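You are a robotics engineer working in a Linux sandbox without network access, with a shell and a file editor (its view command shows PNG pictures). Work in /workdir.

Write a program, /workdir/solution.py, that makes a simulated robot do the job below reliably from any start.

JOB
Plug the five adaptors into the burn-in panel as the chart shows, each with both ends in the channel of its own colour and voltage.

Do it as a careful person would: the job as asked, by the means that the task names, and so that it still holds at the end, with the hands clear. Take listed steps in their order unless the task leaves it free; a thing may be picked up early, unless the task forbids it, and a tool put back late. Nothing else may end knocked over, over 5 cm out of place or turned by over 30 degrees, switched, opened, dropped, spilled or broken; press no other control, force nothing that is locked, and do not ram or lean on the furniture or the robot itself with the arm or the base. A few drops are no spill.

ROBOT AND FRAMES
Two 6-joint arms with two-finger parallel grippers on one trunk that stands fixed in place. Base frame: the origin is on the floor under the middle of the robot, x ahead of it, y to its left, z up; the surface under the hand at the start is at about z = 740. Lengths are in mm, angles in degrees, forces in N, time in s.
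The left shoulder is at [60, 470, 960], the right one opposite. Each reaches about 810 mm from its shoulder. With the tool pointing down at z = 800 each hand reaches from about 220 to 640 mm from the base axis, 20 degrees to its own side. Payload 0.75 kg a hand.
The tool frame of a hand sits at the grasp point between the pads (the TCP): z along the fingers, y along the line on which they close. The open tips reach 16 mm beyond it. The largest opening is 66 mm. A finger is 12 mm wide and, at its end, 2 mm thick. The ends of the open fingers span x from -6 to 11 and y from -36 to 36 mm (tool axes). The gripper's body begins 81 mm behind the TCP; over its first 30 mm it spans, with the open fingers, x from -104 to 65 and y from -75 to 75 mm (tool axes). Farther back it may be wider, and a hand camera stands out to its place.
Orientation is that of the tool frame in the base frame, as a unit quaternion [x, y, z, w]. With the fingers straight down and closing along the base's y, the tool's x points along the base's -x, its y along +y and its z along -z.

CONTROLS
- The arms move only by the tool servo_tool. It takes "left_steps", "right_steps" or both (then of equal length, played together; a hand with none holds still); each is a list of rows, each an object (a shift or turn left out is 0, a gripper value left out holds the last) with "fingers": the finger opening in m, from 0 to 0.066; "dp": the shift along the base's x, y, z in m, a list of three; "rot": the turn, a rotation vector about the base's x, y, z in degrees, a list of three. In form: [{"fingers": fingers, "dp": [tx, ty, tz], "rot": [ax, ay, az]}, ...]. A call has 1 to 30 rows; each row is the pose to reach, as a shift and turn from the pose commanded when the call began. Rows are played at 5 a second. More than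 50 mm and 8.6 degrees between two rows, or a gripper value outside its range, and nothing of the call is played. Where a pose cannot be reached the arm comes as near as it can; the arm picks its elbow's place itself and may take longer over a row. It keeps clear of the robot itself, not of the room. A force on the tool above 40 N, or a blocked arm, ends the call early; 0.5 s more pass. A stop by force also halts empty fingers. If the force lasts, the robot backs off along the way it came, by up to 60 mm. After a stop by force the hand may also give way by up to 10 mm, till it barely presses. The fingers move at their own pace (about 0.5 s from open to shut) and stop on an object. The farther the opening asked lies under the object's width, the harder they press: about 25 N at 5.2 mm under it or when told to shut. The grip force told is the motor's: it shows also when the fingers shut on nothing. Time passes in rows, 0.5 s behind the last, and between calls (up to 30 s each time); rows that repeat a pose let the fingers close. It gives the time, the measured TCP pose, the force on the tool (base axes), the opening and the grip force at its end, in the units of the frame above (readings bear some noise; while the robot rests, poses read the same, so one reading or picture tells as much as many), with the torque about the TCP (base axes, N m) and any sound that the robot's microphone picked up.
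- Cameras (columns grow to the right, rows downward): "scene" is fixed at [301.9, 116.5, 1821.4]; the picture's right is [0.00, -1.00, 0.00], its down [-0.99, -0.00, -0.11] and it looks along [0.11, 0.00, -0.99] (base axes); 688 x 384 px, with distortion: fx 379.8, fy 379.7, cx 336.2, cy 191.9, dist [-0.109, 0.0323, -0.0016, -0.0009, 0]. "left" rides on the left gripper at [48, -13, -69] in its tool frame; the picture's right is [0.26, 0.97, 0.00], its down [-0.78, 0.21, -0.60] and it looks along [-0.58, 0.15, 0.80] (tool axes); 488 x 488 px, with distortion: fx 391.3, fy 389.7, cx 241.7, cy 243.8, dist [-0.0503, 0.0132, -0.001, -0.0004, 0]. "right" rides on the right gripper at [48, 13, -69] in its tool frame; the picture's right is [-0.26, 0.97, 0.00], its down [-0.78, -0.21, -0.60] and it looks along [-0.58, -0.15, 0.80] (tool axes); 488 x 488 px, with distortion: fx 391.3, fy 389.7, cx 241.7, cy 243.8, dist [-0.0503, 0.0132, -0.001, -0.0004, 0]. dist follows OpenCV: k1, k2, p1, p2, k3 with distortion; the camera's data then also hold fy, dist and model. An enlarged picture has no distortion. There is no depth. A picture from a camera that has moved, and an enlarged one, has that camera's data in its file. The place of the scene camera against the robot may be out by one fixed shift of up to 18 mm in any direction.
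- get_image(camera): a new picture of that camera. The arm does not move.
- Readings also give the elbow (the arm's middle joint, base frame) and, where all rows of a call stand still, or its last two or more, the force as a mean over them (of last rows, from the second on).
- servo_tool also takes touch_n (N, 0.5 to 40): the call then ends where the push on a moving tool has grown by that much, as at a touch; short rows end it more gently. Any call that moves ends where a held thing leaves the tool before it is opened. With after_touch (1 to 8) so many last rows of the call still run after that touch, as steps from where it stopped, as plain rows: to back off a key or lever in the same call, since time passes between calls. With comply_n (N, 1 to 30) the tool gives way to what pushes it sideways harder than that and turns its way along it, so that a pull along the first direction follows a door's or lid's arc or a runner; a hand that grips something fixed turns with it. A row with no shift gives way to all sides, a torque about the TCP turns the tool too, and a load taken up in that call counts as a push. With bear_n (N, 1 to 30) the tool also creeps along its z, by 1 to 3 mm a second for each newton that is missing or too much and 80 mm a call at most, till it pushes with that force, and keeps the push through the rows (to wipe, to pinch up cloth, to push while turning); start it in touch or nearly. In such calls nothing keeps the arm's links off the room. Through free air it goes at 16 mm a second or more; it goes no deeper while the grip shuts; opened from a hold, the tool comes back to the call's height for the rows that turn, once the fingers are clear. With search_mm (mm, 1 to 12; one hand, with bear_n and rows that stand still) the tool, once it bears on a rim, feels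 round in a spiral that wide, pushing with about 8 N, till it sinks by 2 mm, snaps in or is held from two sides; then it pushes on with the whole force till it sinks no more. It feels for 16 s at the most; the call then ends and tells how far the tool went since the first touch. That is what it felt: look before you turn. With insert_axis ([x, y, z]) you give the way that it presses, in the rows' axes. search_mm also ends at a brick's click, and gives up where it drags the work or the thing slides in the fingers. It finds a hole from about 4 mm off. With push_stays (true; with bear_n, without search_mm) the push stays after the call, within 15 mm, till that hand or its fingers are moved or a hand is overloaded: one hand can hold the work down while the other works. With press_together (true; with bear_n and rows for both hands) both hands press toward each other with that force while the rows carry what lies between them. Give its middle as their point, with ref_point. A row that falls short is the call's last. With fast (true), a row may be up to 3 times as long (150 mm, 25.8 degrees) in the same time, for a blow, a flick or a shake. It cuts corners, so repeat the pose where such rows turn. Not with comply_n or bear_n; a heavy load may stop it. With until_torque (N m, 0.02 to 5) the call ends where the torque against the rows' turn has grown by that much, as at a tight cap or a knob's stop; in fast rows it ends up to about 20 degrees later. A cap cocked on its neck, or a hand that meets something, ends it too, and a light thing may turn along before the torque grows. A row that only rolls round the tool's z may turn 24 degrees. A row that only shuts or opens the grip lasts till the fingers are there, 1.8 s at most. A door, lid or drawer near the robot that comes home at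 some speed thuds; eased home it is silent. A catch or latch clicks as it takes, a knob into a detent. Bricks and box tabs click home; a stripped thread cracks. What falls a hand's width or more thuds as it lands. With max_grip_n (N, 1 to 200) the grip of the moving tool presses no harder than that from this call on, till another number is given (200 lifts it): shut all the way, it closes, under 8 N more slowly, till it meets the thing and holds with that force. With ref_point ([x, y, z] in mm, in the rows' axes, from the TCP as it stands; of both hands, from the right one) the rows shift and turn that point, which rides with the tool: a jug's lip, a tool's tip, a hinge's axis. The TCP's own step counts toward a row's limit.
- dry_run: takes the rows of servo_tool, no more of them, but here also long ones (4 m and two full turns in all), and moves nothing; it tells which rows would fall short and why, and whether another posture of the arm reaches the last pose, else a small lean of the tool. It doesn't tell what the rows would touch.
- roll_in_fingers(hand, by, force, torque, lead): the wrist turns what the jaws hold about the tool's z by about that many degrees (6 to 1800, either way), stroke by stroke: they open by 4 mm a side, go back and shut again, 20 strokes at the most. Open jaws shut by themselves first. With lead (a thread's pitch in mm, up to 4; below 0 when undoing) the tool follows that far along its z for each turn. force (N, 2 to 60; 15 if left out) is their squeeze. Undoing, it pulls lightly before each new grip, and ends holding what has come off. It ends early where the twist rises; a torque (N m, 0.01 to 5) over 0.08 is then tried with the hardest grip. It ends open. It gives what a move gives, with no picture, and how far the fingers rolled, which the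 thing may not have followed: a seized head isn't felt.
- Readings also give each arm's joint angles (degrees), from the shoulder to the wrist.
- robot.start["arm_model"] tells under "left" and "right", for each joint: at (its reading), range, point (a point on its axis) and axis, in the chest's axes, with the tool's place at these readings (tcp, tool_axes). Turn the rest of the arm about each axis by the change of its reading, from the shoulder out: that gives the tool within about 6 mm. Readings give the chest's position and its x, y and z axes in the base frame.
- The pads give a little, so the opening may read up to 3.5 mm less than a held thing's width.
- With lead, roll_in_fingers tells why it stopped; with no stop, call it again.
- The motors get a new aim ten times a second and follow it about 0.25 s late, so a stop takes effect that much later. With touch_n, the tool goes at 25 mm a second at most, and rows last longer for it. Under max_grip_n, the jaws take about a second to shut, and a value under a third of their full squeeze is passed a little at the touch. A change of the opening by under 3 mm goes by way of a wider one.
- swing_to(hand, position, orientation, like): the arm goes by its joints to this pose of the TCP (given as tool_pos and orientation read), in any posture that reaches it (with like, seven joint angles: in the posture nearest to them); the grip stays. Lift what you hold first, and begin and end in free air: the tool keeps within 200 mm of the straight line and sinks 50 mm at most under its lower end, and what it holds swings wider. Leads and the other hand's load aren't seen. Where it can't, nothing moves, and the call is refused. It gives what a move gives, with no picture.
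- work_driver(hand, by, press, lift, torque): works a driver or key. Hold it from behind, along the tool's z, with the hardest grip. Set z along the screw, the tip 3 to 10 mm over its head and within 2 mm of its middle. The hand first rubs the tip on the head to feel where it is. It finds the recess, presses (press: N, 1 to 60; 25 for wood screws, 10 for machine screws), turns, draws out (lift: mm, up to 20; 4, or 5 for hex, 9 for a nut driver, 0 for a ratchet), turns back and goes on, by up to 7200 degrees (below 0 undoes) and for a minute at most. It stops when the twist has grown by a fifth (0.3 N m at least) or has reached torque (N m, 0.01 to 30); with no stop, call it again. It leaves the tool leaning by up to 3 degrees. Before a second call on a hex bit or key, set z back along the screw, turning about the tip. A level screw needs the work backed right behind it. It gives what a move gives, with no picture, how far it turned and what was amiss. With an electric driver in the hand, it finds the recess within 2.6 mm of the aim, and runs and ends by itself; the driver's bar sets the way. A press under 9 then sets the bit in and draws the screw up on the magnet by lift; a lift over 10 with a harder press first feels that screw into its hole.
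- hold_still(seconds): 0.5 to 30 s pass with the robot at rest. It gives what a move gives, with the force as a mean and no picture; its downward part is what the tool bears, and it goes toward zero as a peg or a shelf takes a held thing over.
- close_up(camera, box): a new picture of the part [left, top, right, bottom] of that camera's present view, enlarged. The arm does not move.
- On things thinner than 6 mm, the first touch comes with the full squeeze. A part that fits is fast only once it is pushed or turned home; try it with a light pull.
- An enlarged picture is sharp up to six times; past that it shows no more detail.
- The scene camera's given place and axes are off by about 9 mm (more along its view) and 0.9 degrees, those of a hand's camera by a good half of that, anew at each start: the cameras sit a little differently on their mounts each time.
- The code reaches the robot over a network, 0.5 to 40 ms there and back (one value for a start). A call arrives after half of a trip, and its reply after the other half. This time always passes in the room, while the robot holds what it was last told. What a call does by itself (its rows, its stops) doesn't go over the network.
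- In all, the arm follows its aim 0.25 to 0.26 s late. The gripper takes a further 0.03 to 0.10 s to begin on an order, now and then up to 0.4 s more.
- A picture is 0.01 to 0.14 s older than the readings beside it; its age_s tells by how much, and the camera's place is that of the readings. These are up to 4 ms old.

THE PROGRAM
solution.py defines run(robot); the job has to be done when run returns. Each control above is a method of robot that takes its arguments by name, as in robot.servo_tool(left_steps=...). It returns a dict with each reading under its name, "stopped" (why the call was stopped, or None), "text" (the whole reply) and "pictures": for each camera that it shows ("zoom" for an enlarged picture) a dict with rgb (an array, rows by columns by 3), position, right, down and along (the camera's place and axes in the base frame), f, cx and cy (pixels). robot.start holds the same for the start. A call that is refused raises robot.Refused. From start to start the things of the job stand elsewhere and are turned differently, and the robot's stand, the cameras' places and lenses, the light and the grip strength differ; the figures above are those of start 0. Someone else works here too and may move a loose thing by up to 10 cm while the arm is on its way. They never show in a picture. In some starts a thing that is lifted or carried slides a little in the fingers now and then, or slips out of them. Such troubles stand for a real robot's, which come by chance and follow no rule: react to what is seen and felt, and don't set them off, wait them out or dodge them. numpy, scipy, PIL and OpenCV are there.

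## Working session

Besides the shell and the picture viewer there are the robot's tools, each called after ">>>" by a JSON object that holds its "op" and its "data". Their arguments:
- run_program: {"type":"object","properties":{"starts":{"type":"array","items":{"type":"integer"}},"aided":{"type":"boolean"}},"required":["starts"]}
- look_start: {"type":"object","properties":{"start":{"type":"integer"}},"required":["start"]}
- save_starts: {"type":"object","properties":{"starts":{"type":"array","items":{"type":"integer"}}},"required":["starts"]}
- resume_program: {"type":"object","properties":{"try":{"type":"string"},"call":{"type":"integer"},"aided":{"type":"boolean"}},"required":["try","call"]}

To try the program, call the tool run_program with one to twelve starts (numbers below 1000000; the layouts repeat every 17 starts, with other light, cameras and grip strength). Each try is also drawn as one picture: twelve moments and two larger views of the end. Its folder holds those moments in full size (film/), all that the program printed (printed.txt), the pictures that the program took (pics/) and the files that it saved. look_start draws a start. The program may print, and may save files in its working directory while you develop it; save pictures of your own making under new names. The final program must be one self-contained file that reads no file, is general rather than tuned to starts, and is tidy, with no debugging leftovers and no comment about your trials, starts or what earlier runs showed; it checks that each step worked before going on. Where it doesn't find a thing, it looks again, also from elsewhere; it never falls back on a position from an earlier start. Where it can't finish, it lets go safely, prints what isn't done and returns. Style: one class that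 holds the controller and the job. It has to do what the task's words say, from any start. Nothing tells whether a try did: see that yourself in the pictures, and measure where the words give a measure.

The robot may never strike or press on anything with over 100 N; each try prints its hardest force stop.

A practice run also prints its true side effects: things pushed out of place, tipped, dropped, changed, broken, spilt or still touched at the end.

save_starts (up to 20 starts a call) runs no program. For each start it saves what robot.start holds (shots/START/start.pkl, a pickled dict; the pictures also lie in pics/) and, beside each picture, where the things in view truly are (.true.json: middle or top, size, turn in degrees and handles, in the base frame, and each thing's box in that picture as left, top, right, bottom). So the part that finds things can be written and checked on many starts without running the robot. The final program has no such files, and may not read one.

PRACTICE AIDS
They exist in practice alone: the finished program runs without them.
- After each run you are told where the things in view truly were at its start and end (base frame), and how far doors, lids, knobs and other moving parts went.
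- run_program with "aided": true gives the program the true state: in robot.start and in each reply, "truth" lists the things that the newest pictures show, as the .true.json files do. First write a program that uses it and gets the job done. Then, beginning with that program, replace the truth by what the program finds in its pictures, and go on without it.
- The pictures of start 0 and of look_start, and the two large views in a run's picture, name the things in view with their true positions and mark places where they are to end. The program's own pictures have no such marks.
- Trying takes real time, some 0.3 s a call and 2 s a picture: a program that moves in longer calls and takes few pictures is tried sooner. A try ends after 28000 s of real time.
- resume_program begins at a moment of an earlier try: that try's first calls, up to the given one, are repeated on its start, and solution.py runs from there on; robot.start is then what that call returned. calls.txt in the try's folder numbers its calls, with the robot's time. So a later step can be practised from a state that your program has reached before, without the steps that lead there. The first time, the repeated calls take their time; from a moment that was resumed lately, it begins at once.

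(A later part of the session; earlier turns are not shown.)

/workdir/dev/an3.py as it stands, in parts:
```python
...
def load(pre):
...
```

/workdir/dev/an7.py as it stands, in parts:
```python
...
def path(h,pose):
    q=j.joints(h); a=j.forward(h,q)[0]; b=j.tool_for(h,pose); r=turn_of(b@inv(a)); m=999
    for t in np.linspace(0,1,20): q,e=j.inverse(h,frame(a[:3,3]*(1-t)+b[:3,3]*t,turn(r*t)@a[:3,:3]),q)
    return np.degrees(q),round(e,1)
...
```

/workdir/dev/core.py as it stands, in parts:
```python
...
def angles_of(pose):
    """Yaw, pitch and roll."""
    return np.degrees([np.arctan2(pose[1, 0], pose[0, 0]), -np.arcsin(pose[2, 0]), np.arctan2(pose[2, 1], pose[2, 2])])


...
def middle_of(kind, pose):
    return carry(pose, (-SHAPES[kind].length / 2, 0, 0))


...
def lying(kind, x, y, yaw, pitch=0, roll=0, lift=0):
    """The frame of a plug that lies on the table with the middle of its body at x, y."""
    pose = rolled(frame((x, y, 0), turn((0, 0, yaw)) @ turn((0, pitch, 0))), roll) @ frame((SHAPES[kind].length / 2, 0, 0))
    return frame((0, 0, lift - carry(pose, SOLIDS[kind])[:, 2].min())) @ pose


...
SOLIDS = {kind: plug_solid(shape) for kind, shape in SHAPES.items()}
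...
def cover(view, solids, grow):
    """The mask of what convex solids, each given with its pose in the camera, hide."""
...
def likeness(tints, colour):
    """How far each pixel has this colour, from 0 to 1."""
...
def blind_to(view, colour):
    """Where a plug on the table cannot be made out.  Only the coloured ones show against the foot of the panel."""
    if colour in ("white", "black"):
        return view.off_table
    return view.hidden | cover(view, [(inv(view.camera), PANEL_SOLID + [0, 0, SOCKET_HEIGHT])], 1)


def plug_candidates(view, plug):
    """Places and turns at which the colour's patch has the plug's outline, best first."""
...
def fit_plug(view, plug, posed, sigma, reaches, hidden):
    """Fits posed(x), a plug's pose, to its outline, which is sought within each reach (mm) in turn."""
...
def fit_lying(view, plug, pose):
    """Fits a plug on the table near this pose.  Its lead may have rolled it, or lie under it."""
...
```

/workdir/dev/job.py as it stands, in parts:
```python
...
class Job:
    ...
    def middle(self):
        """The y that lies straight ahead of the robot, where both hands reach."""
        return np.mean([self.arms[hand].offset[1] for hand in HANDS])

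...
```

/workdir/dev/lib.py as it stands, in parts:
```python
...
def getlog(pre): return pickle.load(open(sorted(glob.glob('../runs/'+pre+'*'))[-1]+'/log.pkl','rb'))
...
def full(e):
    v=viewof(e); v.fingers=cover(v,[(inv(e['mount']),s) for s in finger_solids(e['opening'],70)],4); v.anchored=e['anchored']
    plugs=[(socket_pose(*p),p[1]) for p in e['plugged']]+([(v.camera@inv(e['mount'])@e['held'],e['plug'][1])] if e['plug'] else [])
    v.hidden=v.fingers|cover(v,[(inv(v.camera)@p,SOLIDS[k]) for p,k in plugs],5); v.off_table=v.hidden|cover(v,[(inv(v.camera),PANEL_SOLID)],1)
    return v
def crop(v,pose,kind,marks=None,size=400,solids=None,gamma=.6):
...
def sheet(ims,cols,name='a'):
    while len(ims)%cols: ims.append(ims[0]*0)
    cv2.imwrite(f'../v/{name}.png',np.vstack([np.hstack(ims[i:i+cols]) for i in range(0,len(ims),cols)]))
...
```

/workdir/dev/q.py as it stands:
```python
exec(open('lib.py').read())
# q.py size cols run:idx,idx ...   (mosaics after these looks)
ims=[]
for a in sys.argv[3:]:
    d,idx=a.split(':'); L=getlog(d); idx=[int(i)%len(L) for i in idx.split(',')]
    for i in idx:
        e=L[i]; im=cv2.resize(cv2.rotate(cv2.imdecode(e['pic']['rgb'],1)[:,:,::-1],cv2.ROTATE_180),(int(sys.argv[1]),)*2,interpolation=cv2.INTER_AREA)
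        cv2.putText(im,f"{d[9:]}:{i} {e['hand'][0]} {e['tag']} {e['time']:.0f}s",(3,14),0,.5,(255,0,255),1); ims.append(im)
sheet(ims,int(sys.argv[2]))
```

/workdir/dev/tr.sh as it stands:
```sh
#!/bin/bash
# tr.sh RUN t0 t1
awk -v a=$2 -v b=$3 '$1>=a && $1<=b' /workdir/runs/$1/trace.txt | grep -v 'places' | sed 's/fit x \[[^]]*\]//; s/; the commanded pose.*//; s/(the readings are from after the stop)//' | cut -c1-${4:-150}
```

View /workdir/v/a.png

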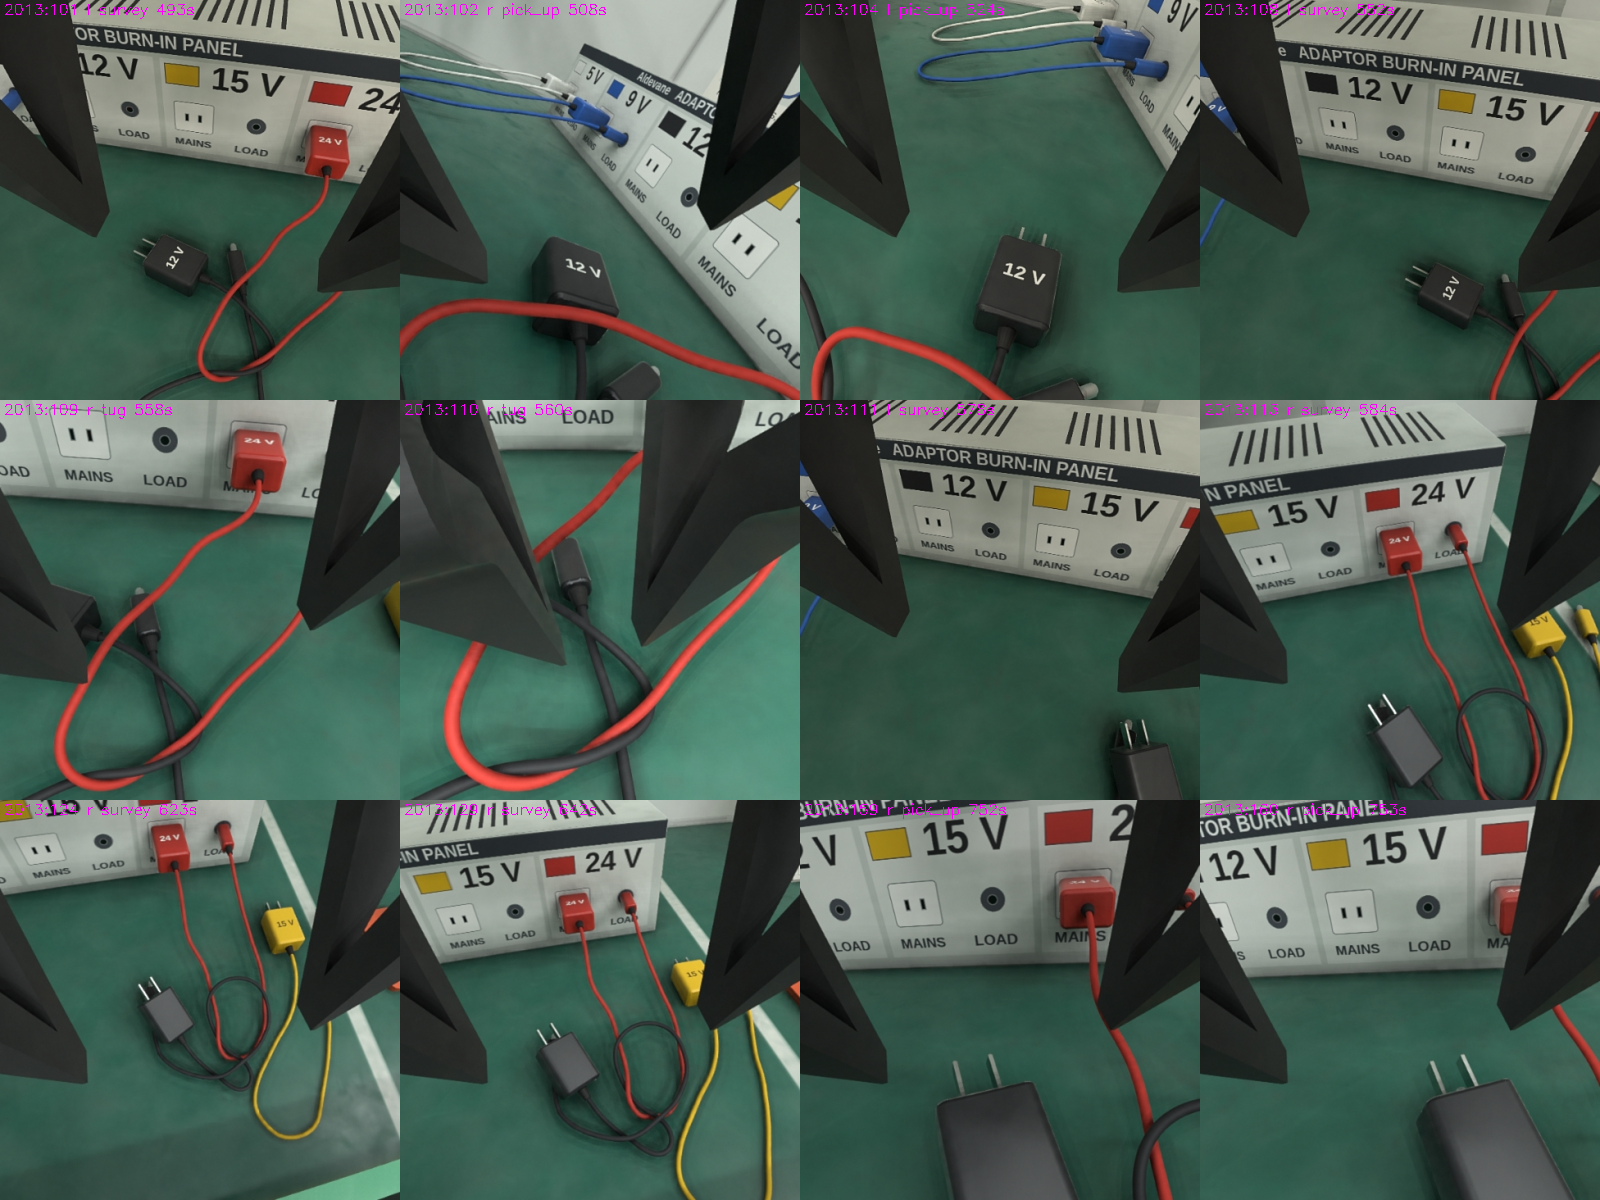

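```bash
cd /workdir/dev; cat lib.py offl.py t17.py
```

```text
exec(open('core.py').read())
import pickle,glob
np.set_printoptions(suppress=True,precision=2,linewidth=220)
def getlog(pre): return pickle.load(open(sorted(glob.glob('../runs/'+pre+'*'))[-1]+'/log.pkl','rb'))
def viewof(e):
    v=make_view(dict(e['pic'],rgb=cv2.imdecode(e['pic']['rgb'],1))); v.camera=e['camera']; balance(v,e['grey']); return v
def draw(v,to_cam,solids,im=None,col=(255,0,255),s=1):
    im=cv2.resize((255*(v.rgb.clip(0,255)/255)**.6)[:,:,::-1].astype(np.uint8),None,fx=s,fy=s,interpolation=cv2.INTER_CUBIC) if im is None else im
    for sol in solids:
        for u in pixels(v,to_cam,outline(v,to_cam,sol,6)[0]): cv2.circle(im,tuple(int(round(a*s+(s-1)/2)) for a in u),1,col,-1)
    return im
import sys
def full(e):
    v=viewof(e); v.fingers=cover(v,[(inv(e['mount']),s) for s in finger_solids(e['opening'],70)],4); v.anchored=e['anchored']
    plugs=[(socket_pose(*p),p[1]) for p in e['plugged']]+([(v.camera@inv(e['mount'])@e['held'],e['plug'][1])] if e['plug'] else [])
    v.hidden=v.fingers|cover(v,[(inv(v.camera)@p,SOLIDS[k]) for p,k in plugs],5); v.off_table=v.hidden|cover(v,[(inv(v.camera),PANEL_SOLID)],1)
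    return v
def crop(v,pose,kind,marks=None,size=400,solids=None,gamma=.6):
    T=inv(v.camera)@pose; c=pixels(v,T,[-SHAPES[kind].length/2,0,0]); r=SHAPES[kind].length*1.05*v.lens[0,0]/norm(carry(T,[-SHAPES[kind].length/2,0,0])); s=size/2/r
    M=np.array([[-s,0,size/2+s*c[0]],[0,-s,size/2+s*c[1]]])
    im=cv2.warpAffine((255*(v.rgb.clip(0,255)/255)**gamma)[:,:,::-1].astype(np.uint8),M,(size,size),flags=cv2.INTER_CUBIC)
    for sol in solids or [SOLIDS[kind]]:
        for u in pixels(v,T,outline(v,T,sol,5)[0]): cv2.circle(im,tuple(int(round(a)) for a in M@np.r_[u,1]),1,(255,0,255),-1)
    if marks is not None:
        for u in marks: cv2.circle(im,tuple(int(round(a)) for a in M@np.r_[u,1]),1,(0,255,0),-1)
    return im
def sheet(ims,cols,name='a'):
    while len(ims)%cols: ims.append(ims[0]*0)
    cv2.imwrite(f'../v/{name}.png',np.vstack([np.hstack(ims[i:i+cols]) for i in range(0,len(ims),cols)]))
def cone(kind,r0,r1,l):
    a=np.arange(16)*np.pi/8
    return np.vstack([np.c_[0*a+x-SHAPES[kind].length,r*np.cos(a),r*np.sin(a)] for x,r in((0,r0),(-l,r1))])
exec(open('core.py').read()); exec(open('job.py').read())
import pickle,glob,json,time,sys
np.set_printoptions(suppress=True,precision=1,linewidth=220)
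def truth(s):
    t=json.load(open(glob.glob(f'../shots/{s}/pics/*scene*.true.json')[0])); return t if isinstance(t,list) else t.get('things',t)
class Fake:
    Refused=KeyError
    def __init__(r,s): r.start=pickle.load(open(f'../shots/{s}/start.pkl','rb'))
    def get_image(r,camera): return r.start
exec(open('lib.py').read())
R=pickle.load(open('t16.pkl','rb')); ims=[]; cache={}
for n,out in R:
    for d,i,p,a,b,ok,pose in out:
        print(len(ims),d[4:],i,p[0],p[1],a,b,ok)
        if d not in cache: cache={d:getlog(d)}
        v=full(cache[d][i])
        P=pose if pose is not None else lying(p[1],*a[0],a[1][0])
        im=crop(v,P,p[1],size=170,solids=[SOLIDS[p[1]],SLEEVES[p[1]]]); cv2.putText(im,f'{len(ims)} {p[0]} {p[1][0]}',(3,14),0,.5,(0,255,255),1); ims.append(im)
sheet(ims,7)
```

```bash
cd /workdir/dev; cat ../runs/037_start2017/printed.txt | head -20; ./tr.sh 037_start2017 0 2000 200 | grep -n -B60 -A40 "did not go in" | cut -c1-170
```

```text
yellow load: the plug did not go in
right hand: stopped in row 1 (right hand): the force on the tool passed its limit at 40 N (the readings are from after the stop); the commanded pose is now the measured one
All five adaptors are plugged in.
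626-  656    MISS right [ -44.7 -153.9   78.5] [ -1.7  -1.1 -10.1] [-0.4  0.5  0.5] [50.2, 60.6, 0.0, 37.3, -16.6, 73.3, 51.2]
627-  656     look 106 r 35 0.83  [ -45.3 -154.3   68.7] d [1.1 0.7 0.2] [-0.1  0.  -0.1]
628-  656    held [-12.7   0.1  -4.1] (-33 -154 73 y0)
629-  658     look 107 r 40 0.91  [ -29.1 -154.2   52. ] d [-0.3 -1.1 -0.3] [-0. -0. -0.]
630-  658    held [-12.7   0.1  -4.1] (-16 -154 56 y-1)
631-  659     . None [-5.2  1.3  0.4] [-8.7, -10.2, 0.6]
632-  660     . None [-5.4 -0.   1.7] [2.4, 2.9, -2.3]
633-  661     . None [-4.7  2.6  1. ] [-4.8, -5.6, 1.1]
634-  661     . None [-4.6  1.2 -0.9] [7.2, 7.5, -2.1]
635-  662     . None [-5.5  0.6 -3.5] [-2.6, -2.7, -0.7]
636-  663     . 0 [2.6 2.1 3.9] [3.5, 3.3, 0.2]
637-  664     . 1.5 [ 7.6 -3.8 -2.1] [0.4, -0.3, -0.3]
638-  664    find_way_in -> True
639-  665     . 10 [19.4 -6.8 12.8] [-9.4, -5.1, -1.7]
640-  666     . 1 [19.  -7.5  5. ] [0.0, -0.3, -2.6]
641-  668     . -8 [-22.1   0.1  -1.5] [7.3, 8.1, -3.6]
642-  669     . None [-0.9  4.8 11.9] [0.0, -0.3, 1.7]
643-  670     . None [-7.1 -0.4 -2.8] [-2.9, -4.2, 1.3]
644-  671     . None [-4.2  2.   3.5] [8.3, 8.8, -1.6]
645-  671     . None [-5.7  0.4  0.4] [5.3, 5.2, -2.6]
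646-  672     . None [-4.7  1.5 -0.8] [-6.9, -8.5, 0.7]
647-  673     . 0 [-0.2  3.4 -2. ] [3.8, 5.3, -0.3]
648-  674     . 1.5 [ 5.  -1.6 -3.9] [4.3, 4.8, -1.8]
649-  674    find_way_in -> True
650-  675     . 10 [20.1 -5.1  4.2] [3.7, 7.8, -2.4]
651-  676     . 1 [19.8 -5.5  2.5] [-5.6, -4.4, 0.5]
652-  678     . -8 [-23.2   0.5  -7.2] [4.9, 6.8, -2.5]
653-  679     . None [-4.1 -1.3  0.4] [-8.2, -9.0, 0.9]
654-  680     . None [-4.3 -0.5  2.3] [-3.2, -5.2, -0.5]
655-  681     . None [-5.1 -0.  -1.6] [9.1, 10.7, -2.3]
656-  681     . None [-5.1  0.  -0.9] [-2.9, -3.1, 0.8]
657-  682     . None [-3.2 -1.1 -1.9] [-9.4, -9.4, -0.1]
658-  683     . 0 [ 0.7 -0.9  1. ] [-6.1, -6.6, 1.2]
659-  684     . 1.5 [ 5.5 -4.7 -6.8] [-3.2, -2.9, -0.1]
660-  684    find_way_in -> True
661-  685     . 10 [20.8 -9.4 -6. ] [4.1, 6.4, -0.3]
662-  686     . 1 [20.5 -8.5 -2. ] [0.1, 1.7, 1.7]
663-  688     . -8 [-22.9  -2.  -11.9] [4.5, 4.0, -2.3]
664-  689     . None [-2.5  1.6  9.8] [-0.7, -1.7, 1.1]
665-  690     . None [-5.3 -2.   3.3] [7.1, 8.9, -1.4]
666-  690     . None [-8.5 -5.6 -6.5] [-2.0, -1.4, 0.8]
667-  691     . None [-7.3 -5.  -5.5] [-8.2, -8.9, 0.2]
668-  692     . None [ 0.2  1.5 -0.2] [2.9, 5.1, 0.3]
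669-  693     . 0 [ 2.9 -0.9 -1.3] [3.0, 4.9, -0.2]
670-  694     . 1.5 [ 8.9 -3.   2. ] [3.8, 4.3, -1.5]
671-  694    find_way_in -> True
672-  695     . 10 [ 19.6 -13.7  -1. ] [-3.1, 0.7, 1.0]
673-  696     . 1 [ 20.4 -14.3  -1.7] [-1.2, -0.8, -0.6]
674-  698     . -8 [-16.6 -10.9  -2.9] [7.1, 5.1, -0.6]
675-  698     . None [-7.3  4.5  0.8] [-7.9, -9.2, 0.9]
676-  699     . None [-7.3 -4.7 -7.5] [4.8, 5.3, -3.2]
677-  700     . None [-2.7  1.6  3.6] [-5.8, -6.5, 0.2]
678-  701     . None [-1.   2.5  4.2] [-3.8, -5.0, 2.3]
679-  701     . None [-1.1  1.3 -4.6] [-5.5, -5.9, 1.9]
680-  702     . 0 [ 1.4 -0.4 -9. ] [0.9, 0.7, -2.5]
681-  703     . 1.5 [7.8 0.6 1.9] [4.5, 5.2, -2.5]
682-  703    find_way_in -> True
683-  705     . 10 [ 19.4 -14.1  -7.2] [-13.6, -10.1, -2.2]
684-  706     . 1 [ 19.5 -13.2  -8.9] [-8.8, -8.4, 0.6]
685-  708     . -8 [-26.7 -10.1 -27.2] [0.5, 1.5, -3.9]
686:  708    TROUBLE the plug did not go in
687-  708  recover 
688-  708   free_spot -> (-96 -164 6 y0)
689-  708   lay_down right (-96 -164 6 y0)
690-  710     look 108 r 35 1.0  [-108.5 -164.5   23.4] d [-1.5  1.1 -1.5] [-0.1 -0.2  0.2]
691-  710    held [-12.7   0.1  -4.1] (-96 -165 28 y0)
692-  712    MISS right [-108.7 -164.2    8.3] [1.2 2.5 8.7] [ 0.3 -0.4 -0.1] [54.5, 51.9, 0.0, 64.8, -20.1, 55.8, 63.1]
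693-  712    MISS right [-108.7 -164.2    2.3] [ 4.4  3.3 12.7] [ 0.8 -1.1  0.5] [54.4, 52.1, 0.0, 64.9, -20.7, 54.7, 63.1]
694-  713    MISS right [-108.7 -164.2    2.3] [5.7 3.1 7.5] [ 0.9 -1.2  0.5] [54.3, 52.6, 0.0, 65.1, -20.9, 53.8, 63.1]
695-  714    TROUBLE stopped in row 1 (right hand): the force on the tool passed its limit at 40 N 
696-  715  survey -180
697-  716   look 109 r 193 0.97  [-190.9 -175.5  175.2] d [1.2 2.1 1.9] [0.5 0.7 0.5]
698-  716  plug_in yellow load
699-  716   pick_up right yellow load 27
700-  720    MISS right [-146.2 -200.4   59.4] [-5.1 -3.   1.3] [-0.2  1.1  1. ] [53.5, 29.6, 0.0, 101.3, -24.4, 26.8, 35.5]
701-  720    look 110 r 228 0.95  [-149.9 -205.5   63.4] d [ 1.4 -2.1  2.6] [ 0.9 -2.2 -2.3]
702-  720    found  n 42 share 0.89 shown 1.00 (-101 -168 6 y36) score 2.50
703-  722    look 111 r 85 1.0  [-118.8 -183.7   26.6] d [ 0.7 -0.4  1. ] [-0.2 -0.3 -0.4]
704-  724    grip 11.4 [-12.2   0.   -2.4]
705-  724   insert right
706-  727    MISS right [ -44.2 -154.    80.2] [ 0.7 -1.6 -5.9] [-1.3  0.4 -0.2] [51.9, 55.6, 0.0, 48.6, -23.8, 64.3, 56.1]
707-  727     look 112 r 54 1.0  [ -44.9 -155.2   69.7] d [-1.5  0.4 -4.5] [0.8 2.3 1.5]
708-  727    held [-13.    0.1  -2.3] (-32 -155 71 y1)
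709-  729     look 113 r 60 1.0  [ -32.8 -154.9   50.4] d [-0.7 -0.5 -0.7] [-0.2  0.  -0.2]
710-  729    held [-12.9   0.1  -2.3] (-20 -155 53 y1)
711-  730     . None [-4.3  1.4  0.8] [-6.5, -8.9, 1.5]
712-  730     . None [-5.3  2.  -0.1] [5.6, 7.6, -2.3]
713-  731     . None [-5.3  2.3 -0.2] [7.6, 10.2, -2.9]
714-  732     . None [-6.7  0.4 -1.5] [2.4, 3.3, -2.8]
715-  733     . None [-2.9  0.5 -2.1] [-7.5, -9.4, 0.3]
716-  733     . 0 [-0.2  0.2 -1.8] [-7.3, -8.2, 0.9]
717-  734     . 1.5 [ 1.9  0.3 -0.5] [-9.3, -8.3, 0.9]
718-  735     . 3 [ 4.   0.7 -0.6] [-10.9, -11.1, 0.7]
719-  736     . 5 [ 4.   1.2 -0.3] [-11.0, -8.5, -5.7]
720-  737     . 8 [4.6 0.9 0.2] [-3.0, 2.4, -6.1]
721-  737    find_way_in -> True
722-  738     HEARD snap
723-  738     . 10 [10.6  1.4  0.3] [-15.9, -12.8, 1.8]
724-  739     . 1 [10.5  0.4  0.1] [0.1, 2.6, -0.2]
725-  743     . 8 [12.2  1.9  0.9] [-16.5, -13.5, 1.6]
726-  744     . 11 [12.1  1.9  0.8] [-14.7, -8.3, 2.8]
```

```bash
cd /workdir/dev; ./tr.sh 037_start2017 560 657 170; python q.py 400 4 037_start2017:100,101,102,103,104,105,107,108
```

```text
  560    MISS right [ -44.7 -154.    79.6] [  0.4  -0.9 -12.5] [-0.2  1.3 -0.6] [51.5, 56.7, 0.0, 46.6, -23.1, 65.6, 57.1]
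  560     look 102 r 49 0.96  [ -42.7 -155.9   67.6] d [ 1.6 -1.   0.5] [ 0.2 -1.2  0. ]
  560    held [-12.9   0.   -3.9] (-30 -156 73 y-0 p-5 r-0)
  561     look 103 r 52 1.0  [ -27.  -152.7   52.6] d [1.7 1.1 2.9] [ 0.4 -0.7  0.3]
  561    held [-12.7   0.1  -4.1] (-14 -153 57 y-0)
  562     . None [-6.4  0.9 -2.3] [-2.0, -2.2, 1.2]
  563     . None [-6.8 -1.4 -4. ] [9.5, 11.4, -2.4]
  564     . None [-7.  -0.3 -3.2] [-7.4, -8.6, 1.2]
  565     . None [-5.1  0.1  1. ] [0.8, -0.5, -3.2]
  566     . None [-3.5  2.3  2.6] [-4.8, -5.0, 0.9]
  566     . 0 [-0.8  1.   3.3] [-8.4, -9.3, 0.9]
  567     . 1.5 [3.6 3.8 1.9] [2.2, 4.5, -0.2]
  568     . 3 [5.9 3.4 0.3] [0.4, 3.8, 2.1]
  568    find_way_in -> True
  569     . 10 [6.3 4.5 5.1] [-5.1, 1.0, -8.2]
  571     . 1 [6.3 3.1 5. ] [-7.5, -8.4, -1.1]
  572     . -8 [-20.1  11.8   4.9] [6.2, 6.0, -0.8]
  573     . None [-3.   1.2  4.6] [-0.9, -1.2, -1.8]
  574     . None [-7.  -1.3 -5. ] [5.8, 6.7, -2.5]
  575     . None [-5.   1.7  0.6] [-7.8, -8.6, 0.5]
  575     . None [-6.8 -0.1 -2.9] [7.7, 9.5, -2.0]
  576     . None [-0.1  2.9  7.5] [-0.6, 0.0, 2.2]
  577     . 0 [ 2.  -0.  -1.3] [-0.9, 0.5, 1.7]
  578     . 1.5 [5.7 3.9 4.2] [2.5, 6.6, 4.6]
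  578    find_way_in -> True
  580     . 10 [ 9.4  4.7 10.9] [-0.4, 6.1, -5.2]
  581     . 1 [ 7.7  4.1 10.7] [-7.0, -7.5, -1.8]
  583     . -8 [-21.9  11.9   9.2] [0.4, 2.2, 0.1]
  584     . None [-4.9 -5.3 -1.6] [2.4, 3.4, -2.7]
  584     . None [-6.   0.5  1. ] [-7.0, -8.0, 0.6]
  585     . None [-1.3  4.3  7.5] [-4.7, -4.0, 1.3]
  586     . 0 [1.5 1.4 6.7] [-0.5, -1.1, 1.4]
  587     . 1.5 [5.3 1.4 1.7] [1.7, 4.2, 0.5]
  587    find_way_in -> True
  588     . 10 [ 6.1 -0.1 -5.3] [-4.8, 4.1, -1.7]
  589     . 1 [ 7.5 -1.8 -1.7] [-3.4, -3.1, 0.5]
  590     . -8 [-24.7   0.6 -16.3] [0.4, 0.0, -2.6]
  592     . None [-4.1 -1.9 -1. ] [-7.0, -8.2, 1.0]
  592     . None [-6.8 -1.8 -6.2] [0.4, -1.1, -3.2]
  593     . None [-6.7 -0.5 -4.9] [-5.7, -6.9, 0.7]
  594     . None [-3.5  2.7  2.3] [-8.0, -9.6, 0.9]
  594     . None [-1.   3.2  1.7] [-7.1, -7.8, 1.0]
  595     . 0 [3.9 3.3 3.5] [0.1, 1.8, 1.2]
  596     . 1.5 [ 6.  -1.3 -3. ] [-2.1, 0.4, 1.9]
  596    find_way_in -> True
  598     . 10 [11.1  5.9  7.1] [1.9, 9.0, -1.0]
  599     . 1 [10.5  5.5 11. ] [-6.1, -6.1, 2.4]
  601     . -8 [-21.6  15.3  13.3] [-1.4, -1.9, -0.8]
  602     look 104 r 0 0.0 UNANCHORED [ -44.9 -153.4   84.4] d [0. 0. 0.] [-0. -0.  0.]
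  602    held [-12.7   0.1  -4.1] (-32 -153 89 y1)
  604     look 105 r 38 1.0  [ -31.6 -157.3   45.8] d [-1.5 -1.8 -2.5] [-0.2  0.4  0.1]
  604    held [-12.7   0.1  -4.1] (-19 -158 50 y-1)
  605     . None [-4.2  1.1  1.9] [-1.0, -0.7, 2.3]
  606     . None [-5.3 -1.6 -1.3] [5.2, 6.7, -2.1]
  607     . None [-5.3  1.  -0.3] [-4.3, -4.8, 1.3]
  607     . None [-3.   1.5 -0.2] [-6.2, -6.3, 0.9]
  608     . 0 [0.8 1.1 0.7] [-2.4, -2.7, 2.3]
  609     . 1.5 [ 3.7 -1.3 -2. ] [-3.4, -2.0, 1.3]
  610     . 3 [ 5.8 -0.1  5. ] [-4.6, -1.7, -1.6]
  610    find_way_in -> True
  611     . 10 [6.6 1.1 4.8] [1.2, 7.8, -0.9]
  612     . 13 [ 17.9 -13.9  15. ] [8.7, 10.8, 0.1]
  613     . 1 [ 10.7 -15.3   6.9] [-7.4, -8.2, 1.4]
  615     . -8 [-33.5  -4.   -9.3] [8.0, 9.5, -3.4]
  616     . None [-15.4   7.8  -7.4] [-7.6, -9.1, 0.9]
  617     . None [-6.1  2.4 -2.6] [-3.0, -3.3, 0.3]
  617     . None [-8.8  1.7 -1.1] [7.2, 9.1, -3.2]
  618     . None [-5.3  3.7  3.7] [0.8, 1.3, 1.6]
  619     . None [-4.9  2.8 -1. ] [-3.4, -3.7, 1.5]
  620     . 0 [0.3 3.6 0.4] [2.9, 3.7, -1.0]
  620     . 1.5 [ 4.2 -1.3 -4.9] [4.9, 5.5, -0.7]
  622     . 3 [ 3.6 -5.   2.8] [-2.6, -2.8, -0.9]
  623     . 5 [-0.9 -8.9 -9.7] [2.6, 2.8, -0.8]
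  624     . 8 [ 1.8 -8.5  7.6] [1.9, 1.7, -3.6]
  624    find_way_in -> False
  625     . 0 [-6.  -8.8  9.1] [6.8, 7.8, -2.1]
  626     . None [-8.1 -1.6  0.5] [-7.5, -10.0, 0.6]
  627     . None [-3.7 -0.3  0.6] [-8.5, -8.4, 0.7]
  627     . None [-5.3 -3.8 -4.5] [3.9, 3.5, -1.5]
  628     . None [-3.6 -0.1  2.2] [1.6, 1.3, -3.1]
  629     . None [-0.3  1.7  5.9] [-2.5, -2.2, 0.5]
  630     . 0 [2.9 0.4 5.8] [-6.6, -6.0, 0.7]
  630     . 1.5 [4.  0.1 3.2] [-10.5, -8.0, 3.0]
  631     . 3 [7.1 2.9 7.3] [0.0, 4.6, 7.0]
  631    find_way_in -> True
  632     . 10 [7.8 3.9 7.4] [-1.3, 5.7, -2.0]
  633     . 13 [10.2  4.1 24.8] [-12.4, -3.8, -2.1]
  635     . 1 [15.3  6.2 37.1] [-2.8, -2.7, 1.3]
  637     . -8 [-22.8  14.8  22.7] [3.0, 3.1, -3.3]
  638     . None [ 0.3  3.3 21.9] [3.7, 3.4, -0.7]
  639     . None [-12.6  -4.8 -12.8] [-8.4, -9.9, 1.2]
  639     . None [-5.3  3.1  0.5] [-1.6, -2.2, 0.2]
  640     . None [-6.3  0.6  2.8] [7.9, 8.0, -1.9]
  641     . None [-0.9  5.1 12.3] [1.6, 1.6, 1.7]
  642     . 0 [ 0.3 -1.   1. ] [-4.9, -6.0, 0.1]
  642     . 1.5 [ 4.  -2.8  1.4] [-0.9, 0.7, 1.2]
  643     . 3 [ 5.2 -2.3  2.3] [1.9, 1.6, -0.3]
  643    find_way_in -> True
  645     . 10 [ 19.5 -10.8  14.6] [-10.6, -7.1, -0.8]
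  646     . 1 [ 19.3 -12.9   8.5] [1.6, 1.2, -1.4]
  647     . -8 [-24.9  -8.7  -5.6] [0.5, -0.2, -2.4]
  648     . None [-4.1 -0.6 -2.7] [-6.8, -7.4, 1.4]
  649     . None [-2.1  0.7 -4.1] [-2.0, -1.2, 0.6]
  650     . 0 [ -2.    0.7 -10.2] [-3.3, -3.1, 0.1]
  651     . 1.5 [ 2.3 -2.2 -4.1] [-0.5, -0.3, -2.6]
  652     . 3 [ 9.3 -1.1  3.7] [5.6, 5.6, -1.9]
  652    find_way_in -> True
  653     . 10 [ 19.3 -14.8  19.7] [-4.4, -2.2, -0.8]
  654     . 1 [ 17.6 -17.8  14.9] [-13.0, -12.7, 0.2]
  656     . -8 [-21.6  -9.4   5.4] [9.4, 10.4, -2.1]
  656    MISS right [ -44.7 -153.9   78.5] [ -1.7  -1.1 -10.1] [-0.4  0.5  0.5] [50.2, 60.6, 0.0, 37.3, -16.6, 73.3, 51.2]
  656     look 106 r 35 0.83  [ -45.3 -154.3   68.7] d [1.1 0.7 0.2] [-0.1  0.  -0.1]
  656    held [-12.7   0.1  -4.1] (-33 -154 73 y0)
```

View /workdir/v/a.png

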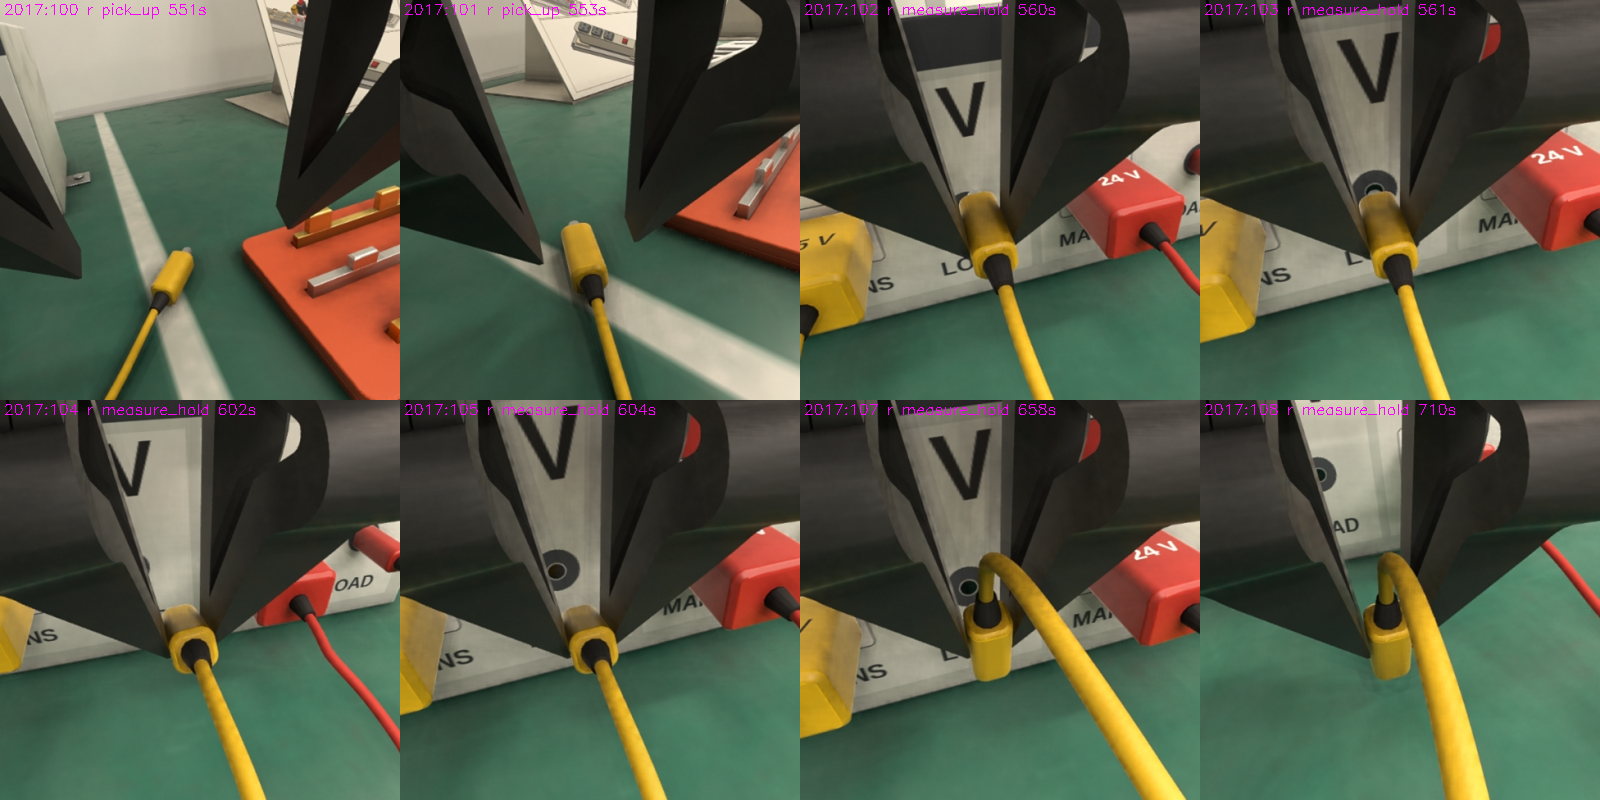

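```bash
cd /workdir/dev; cat > t20.py <<'E'
exec(open('lib.py').read())
L=getlog('037_start2013'); plug=('black','mains'); ims=[]
for i in (101,103,105,108,113,119,124,129,159,160):
    v=full(L[i]); c=plug_candidates(v,plug)[:3]
    print(i,[np.round(x,2).tolist() for x in c])
    for score,x,y,yaw in c[:1]:
        pose=lying('mains',x,y,yaw); kind='mains'; eye=v.camera[:3,3]; blind=blind_to(v,'black'); middle=middle_of(kind,pose)
        for roll,sigma in [(0,[5,5,10,.1,.1,.3])]+[(r,[5,5,10,4,10,1]) for r in (0,90,20,-20,50,-50)]+[(0,[5,5,10,12,12,8])]:
            X,Y,_=eye+(middle-eye)*(middle_of(kind,lying(kind,0,0,0,0,roll))[2]-eye[2])/(middle[2]-eye[2])
            f=fit_plug(v,plug,lambda ch:lying(kind,*(ch+(X,Y,yaw,0,roll,0))),sigma,(4,2,1,0),blind)
            print('   ',roll,f.count,round(f.share,2),middle_of(kind,f.pose),angles_of(f.pose))
        f=fit_lying(v,plug,pose); ims.append(crop(v,f.pose,kind,size=300))
sheet(ims,5)
E
python t20.py
```

```text
101 [[0.72, -131.0, -109.0, 70.0]]
    0 25 0.53 [-132.5  -109.12   11.99] [73.93 -0.    0.  ]
    0 22 0.47 [-132.49 -109.08   12.06] [74.12 -0.11  0.65]
    90 26 0.58 [-132.57 -112.12   16.89] [74.61 -0.34 82.35]
    20 23 0.48 [-133.59 -109.5    13.6 ] [74.94 -0.5   8.03]
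    -20 26 0.55 [-132.62 -109.09   12.85] [73.95  0.45 -4.3 ]
    50 31 0.69 [-131.19 -109.13   18.16] [74.36  0.16 50.49]
    -50 17 0.35 [-135.66 -109.86   18.45] [ 74.8   -0.82 -50.93]
    0 24 0.5 [-132.17 -109.     11.51] [73.27  1.75 -0.51]
103 [[0.73, -132.0, -109.0, 70.0]]
    0 29 0.59 [-132.57 -109.29   11.99] [74.1  0.  -0. ]
    0 28 0.57 [-132.54 -109.28   11.95] [74.    0.22 -0.27]
    90 30 0.65 [-132.58 -110.72   17.41] [75.33 -1.4  82.64]
    20 26 0.53 [-133.42 -109.43   13.37] [74.58  0.16  7.25]
    -20 39 0.81 [-132.63 -109.54   13.8 ] [ 74.17   0.01 -10.85]
    50 32 0.7 [-131.85 -110.19   18.76] [75.84 -1.61 50.47]
    -50 21 0.42 [-136.07 -110.07   18.54] [ 73.79   1.12 -50.91]
    0 27 0.56 [-131.99 -109.09   10.98] [73.43  1.68 -0.73]
105 [[0.73, -131.0, -109.0, 70.0]]
    0 25 0.53 [-132.5  -109.11   11.97] [74.05 -0.   -0.  ]
    0 24 0.51 [-132.62 -109.21   12.27] [74.25 -0.01 -1.59]
    90 29 0.64 [-133.15 -110.87   17.17] [76.21 -2.57 86.58]
    20 16 0.34 [-131.   -108.06   14.54] [63.6   0.79 12.63]
    -20 25 0.53 [-132.73 -109.51   13.15] [74.53 -0.32 -7.3 ]
    50 31 0.69 [-132.44 -109.95   19.  ] [76.69 -2.64 47.9 ]
    -50 20 0.42 [-135.53 -109.99   18.17] [ 74.2   -0.21 -45.89]
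    0 29 0.63 [-132.87 -109.21   12.39] [75.47 -3.57  1.75]
108 [[0.72, -131.0, -110.0, 70.0]]
    0 28 0.56 [-132.76 -109.72   11.99] [73.71 -0.    0.  ]
    0 30 0.6 [-132.8  -109.65   12.39] [73.84  0.46 -1.17]
    90 34 0.74 [-132.33 -109.73   17.72] [74.51 -0.75 76.94]
    20 31 0.61 [-133.81 -109.79   15.14] [74.6  -0.33 21.06]
    -20 30 0.61 [-130.86 -110.62   15.15] [ 73.23  -0.02 -17.09]
    50 35 0.76 [-131.4  -109.98   18.43] [74.69 -0.98 49.47]
    -50 29 0.57 [-135.04 -109.61   17.41] [ 73.9    0.05 -44.8 ]
    0 31 0.62 [-131.94 -109.76   10.66] [73.43  0.91  0.03]
113 []
119 []
124 []
129 []
159 []
160 []
```

View /workdir/v/a.png

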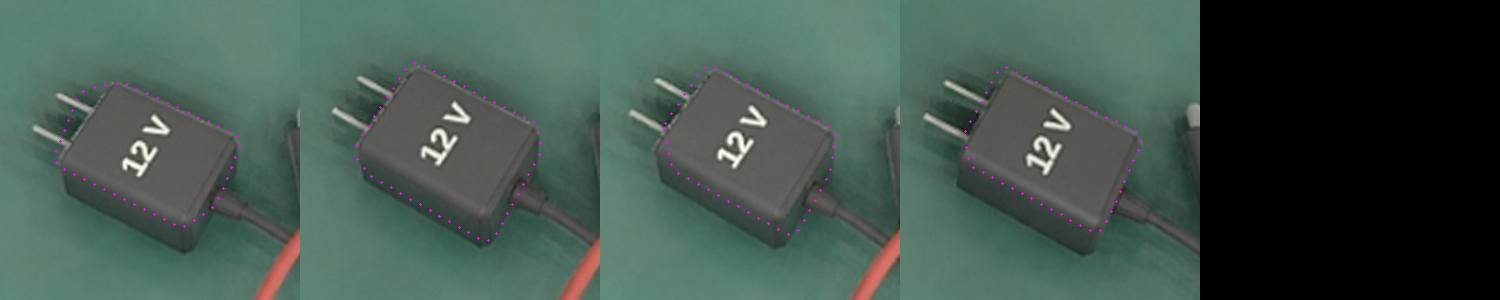

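```bash
cd /workdir/dev; cat > t21.py <<'E'
exec(open('lib.py').read())
L=getlog('037_start2013'); ims=[]
for i in (101,102,113,129,159):
    v=full(L[i]); r=lambda a:cv2.resize(cv2.rotate(a,cv2.ROTATE_180),(320,320),interpolation=cv2.INTER_AREA)
    ims.append((r(v.rgb[:,:,::-1].clip(0,255).astype(np.uint8)),r(cv2.cvtColor((255*likeness(v.tints,'black')).astype(np.uint8),cv2.COLOR_GRAY2BGR)),
       r(np.dstack([128+v.tints[...,1]*600,v.tints[...,2]*255,128+v.tints[...,0]*600]).clip(0,255).astype(np.uint8))))
    print(i,L[i]['grey'])
sheet([a[k] for k in range(3) for a in ims],5)
v=full(L[159]); t=cv2.rotate(v.tints,cv2.ROTATE_180)
for y,x in ((400,230),(450,240),(470,260),(330,100),(420,100)): print(y,x,t[y,x])
v=full(L[113]); t=cv2.rotate(v.tints,cv2.ROTATE_180)
for y,x in ((415,250),(400,235),(430,270),(330,200),(420,100)): print(y,x,t[y,x])
v=full(L[101]); t=cv2.rotate(v.tints,cv2.ROTATE_180)
for y,x in ((300,225),(345,215),(350,225),(330,100),(420,100)): print(y,x,t[y,x])
E
python t21.py
```

```text
101 [154.63 156.99 143.29]
102 [169.32 176.84 171.21]
113 [150.45 156.81 149.02]
129 [158.94 166.44 157.89]
159 [138.   147.   137.49]
400 230 [0.01 0.03 0.41]
450 240 [0.01 0.02 0.53]
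470 260 [0.01 0.02 0.59]
330 100 [-0.01 -0.    0.25]
420 100 [-0.17 -0.04  0.46]
415 250 [0.   0.02 0.61]
400 235 [0.   0.02 0.6 ]
430 270 [0.01 0.02 0.59]
330 200 [-0.17 -0.04  0.47]
420 100 [-0.18 -0.05  0.47]
300 225 [0.   0.01 0.29]
345 215 [-0.05  0.    0.21]
350 225 [-0.05  0.01  0.19]
330 100 [-0.15 -0.04  0.49]
420 100 [-0.15 -0.04  0.5 ]
```

View /workdir/v/a.png

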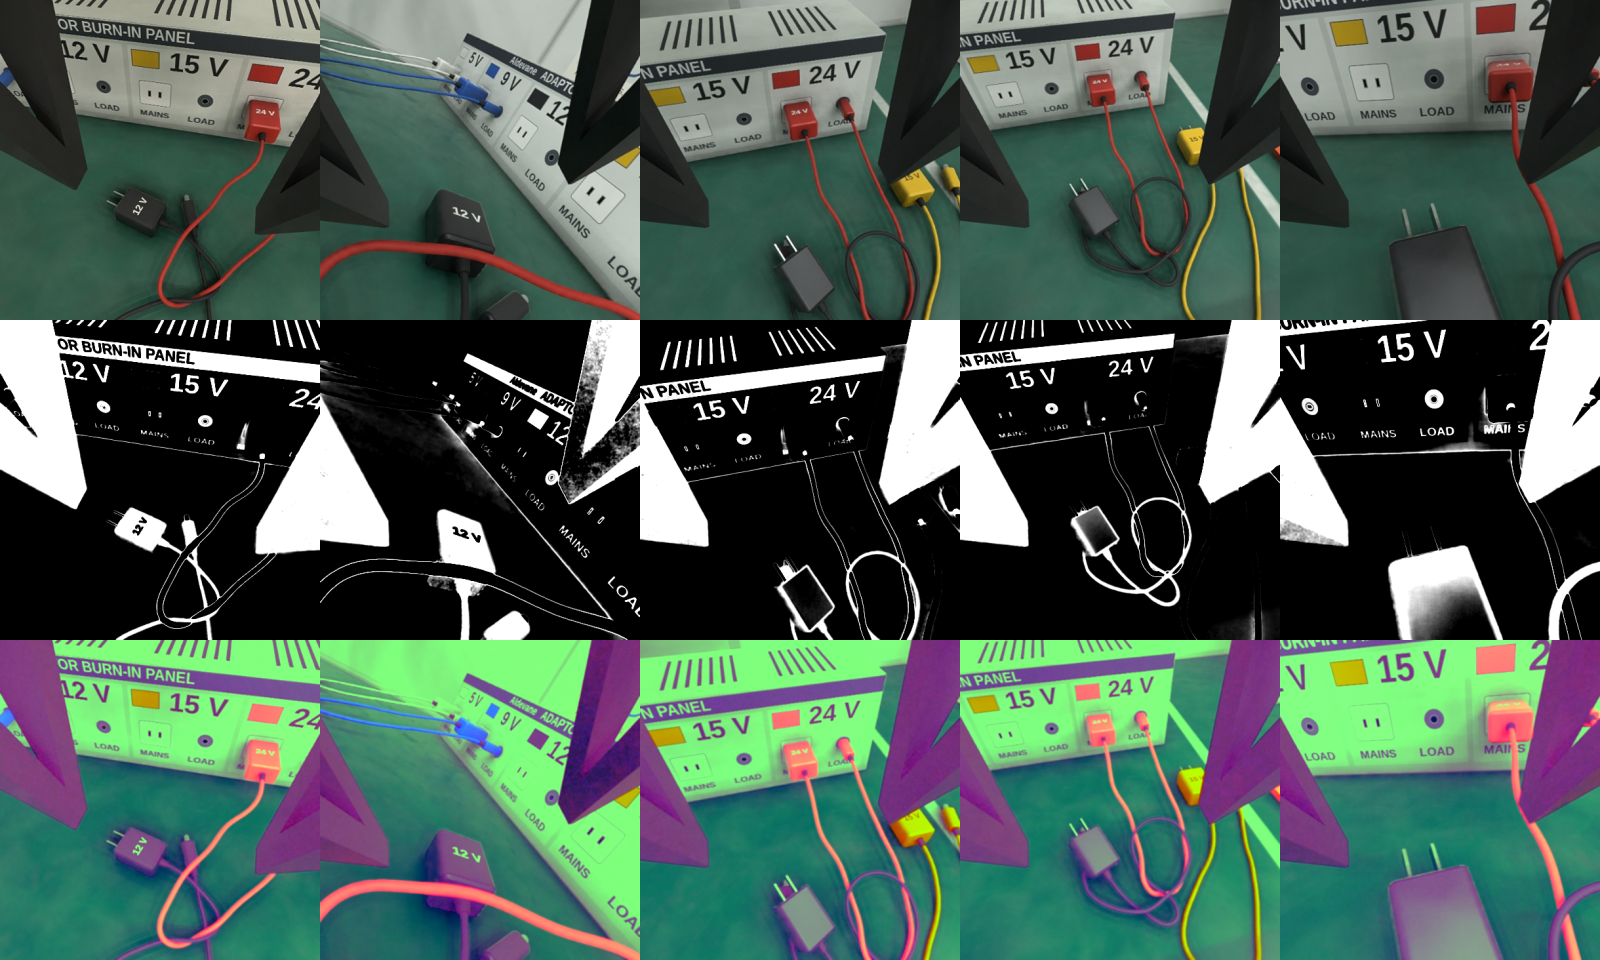

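```bash
cd /workdir/dev; cat > t22.py <<'E'
exec(open('lib.py').read())
import os
R={}
for d in sorted(glob.glob('../runs/03[0-7]_*')):
    if not os.path.exists(d+'/log.pkl'): continue
    L=pickle.load(open(d+'/log.pkl','rb'))
    for i,e in enumerate(L[:-1]):
        if e['tag'] not in('survey','pick_up','lay_down') or not e['anchored']: continue
        P=L[i+1]['places']; v=None
        for p,pose in P.items():
            if p[0] in('white','black') and (p not in e['places'] or not np.allclose(e['places'][p],pose)):
                v=v or full(e)
                m=cv2.erode(cover(v,[(inv(v.camera)@pose,SOLIDS[p[1]])],0),np.ones((3,3)))>v.off_table
                if m.sum()>80: R.setdefault(p,[]).append((*np.percentile(v.tints[m][:,2],[10,25,50,75]),d[8:],i))
for p,r in R.items():
    a=np.array([x[:4] for x in r]); print(p,len(r))
    for k,n in enumerate(('p10','p25','p50','p75')): print('   ',n,np.percentile(a[:,k],[0,1,5,25,50,75,95,99,100]))
    r.sort(key=lambda x:x[2]*(1 if p[0]=='white' else -1)); print([x[4:] for x in r[:5]])
E
time python t22.py
```

```text
('white', 'mains') 337
    p10 [0.39 0.48 0.57 0.65 0.69 0.73 0.82 1.   1.21]
    p25 [0.64 0.71 0.78 0.85 0.92 0.99 1.14 1.28 1.29]
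    p50 [0.83 0.99 1.09 1.19 1.23 1.28 1.36 1.47 1.49]
    p75 [1.1  1.12 1.15 1.22 1.27 1.31 1.41 1.5  1.57]
[('030_start1001', 124), ('030_start1007', 244), ('030_start1007', 293), ('031_start2005', 39), ('030_start1007', 258)]
('white', 'load') 330
    p10 [0.18 0.24 0.26 0.45 0.56 0.68 0.82 0.97 1.02]
    p25 [0.24 0.61 0.73 0.84 0.91 0.98 1.07 1.15 1.2 ]
    p50 [0.6  1.   1.06 1.13 1.18 1.21 1.31 1.37 1.45]
    p75 [1.02 1.1  1.13 1.2  1.23 1.27 1.36 1.45 1.56]
[('030_start1011', 201), ('030_start1007', 40), ('030_start1007', 188), ('030_start1011', 133), ('030_start1007', 173)]
('black', 'mains') 299
    p10 [0.07 0.09 0.1  0.13 0.15 0.16 0.21 0.26 0.31]
    p25 [0.1  0.11 0.14 0.21 0.26 0.28 0.31 0.33 0.34]
    p50 [0.24 0.26 0.27 0.29 0.3  0.31 0.33 0.35 0.37]
    p75 [0.28 0.28 0.29 0.3  0.31 0.32 0.35 0.36 0.39]
[('031_start1018', 86), ('030_start1006', 135), ('030_start1001', 94), ('031_start1018', 47), ('031_start1018', 37)]
('black', 'load') 333
    p10 [0.06 0.09 0.12 0.17 0.19 0.2  0.23 0.25 0.27]
    p25 [0.11 0.14 0.18 0.22 0.24 0.26 0.28 0.29 0.3 ]
    p50 [0.23 0.24 0.26 0.28 0.29 0.3  0.32 0.33 0.36]
    p75 [0.26 0.27 0.28 0.29 0.31 0.32 0.34 0.35 0.37]
[('031_start1018', 37), ('031_start1018', 22), ('031_start1018', 47), ('037_start2017', 75), ('031_start1018', 96)]
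real	0m32.076s
user	0m33.185s
sys	0m2.252s
```

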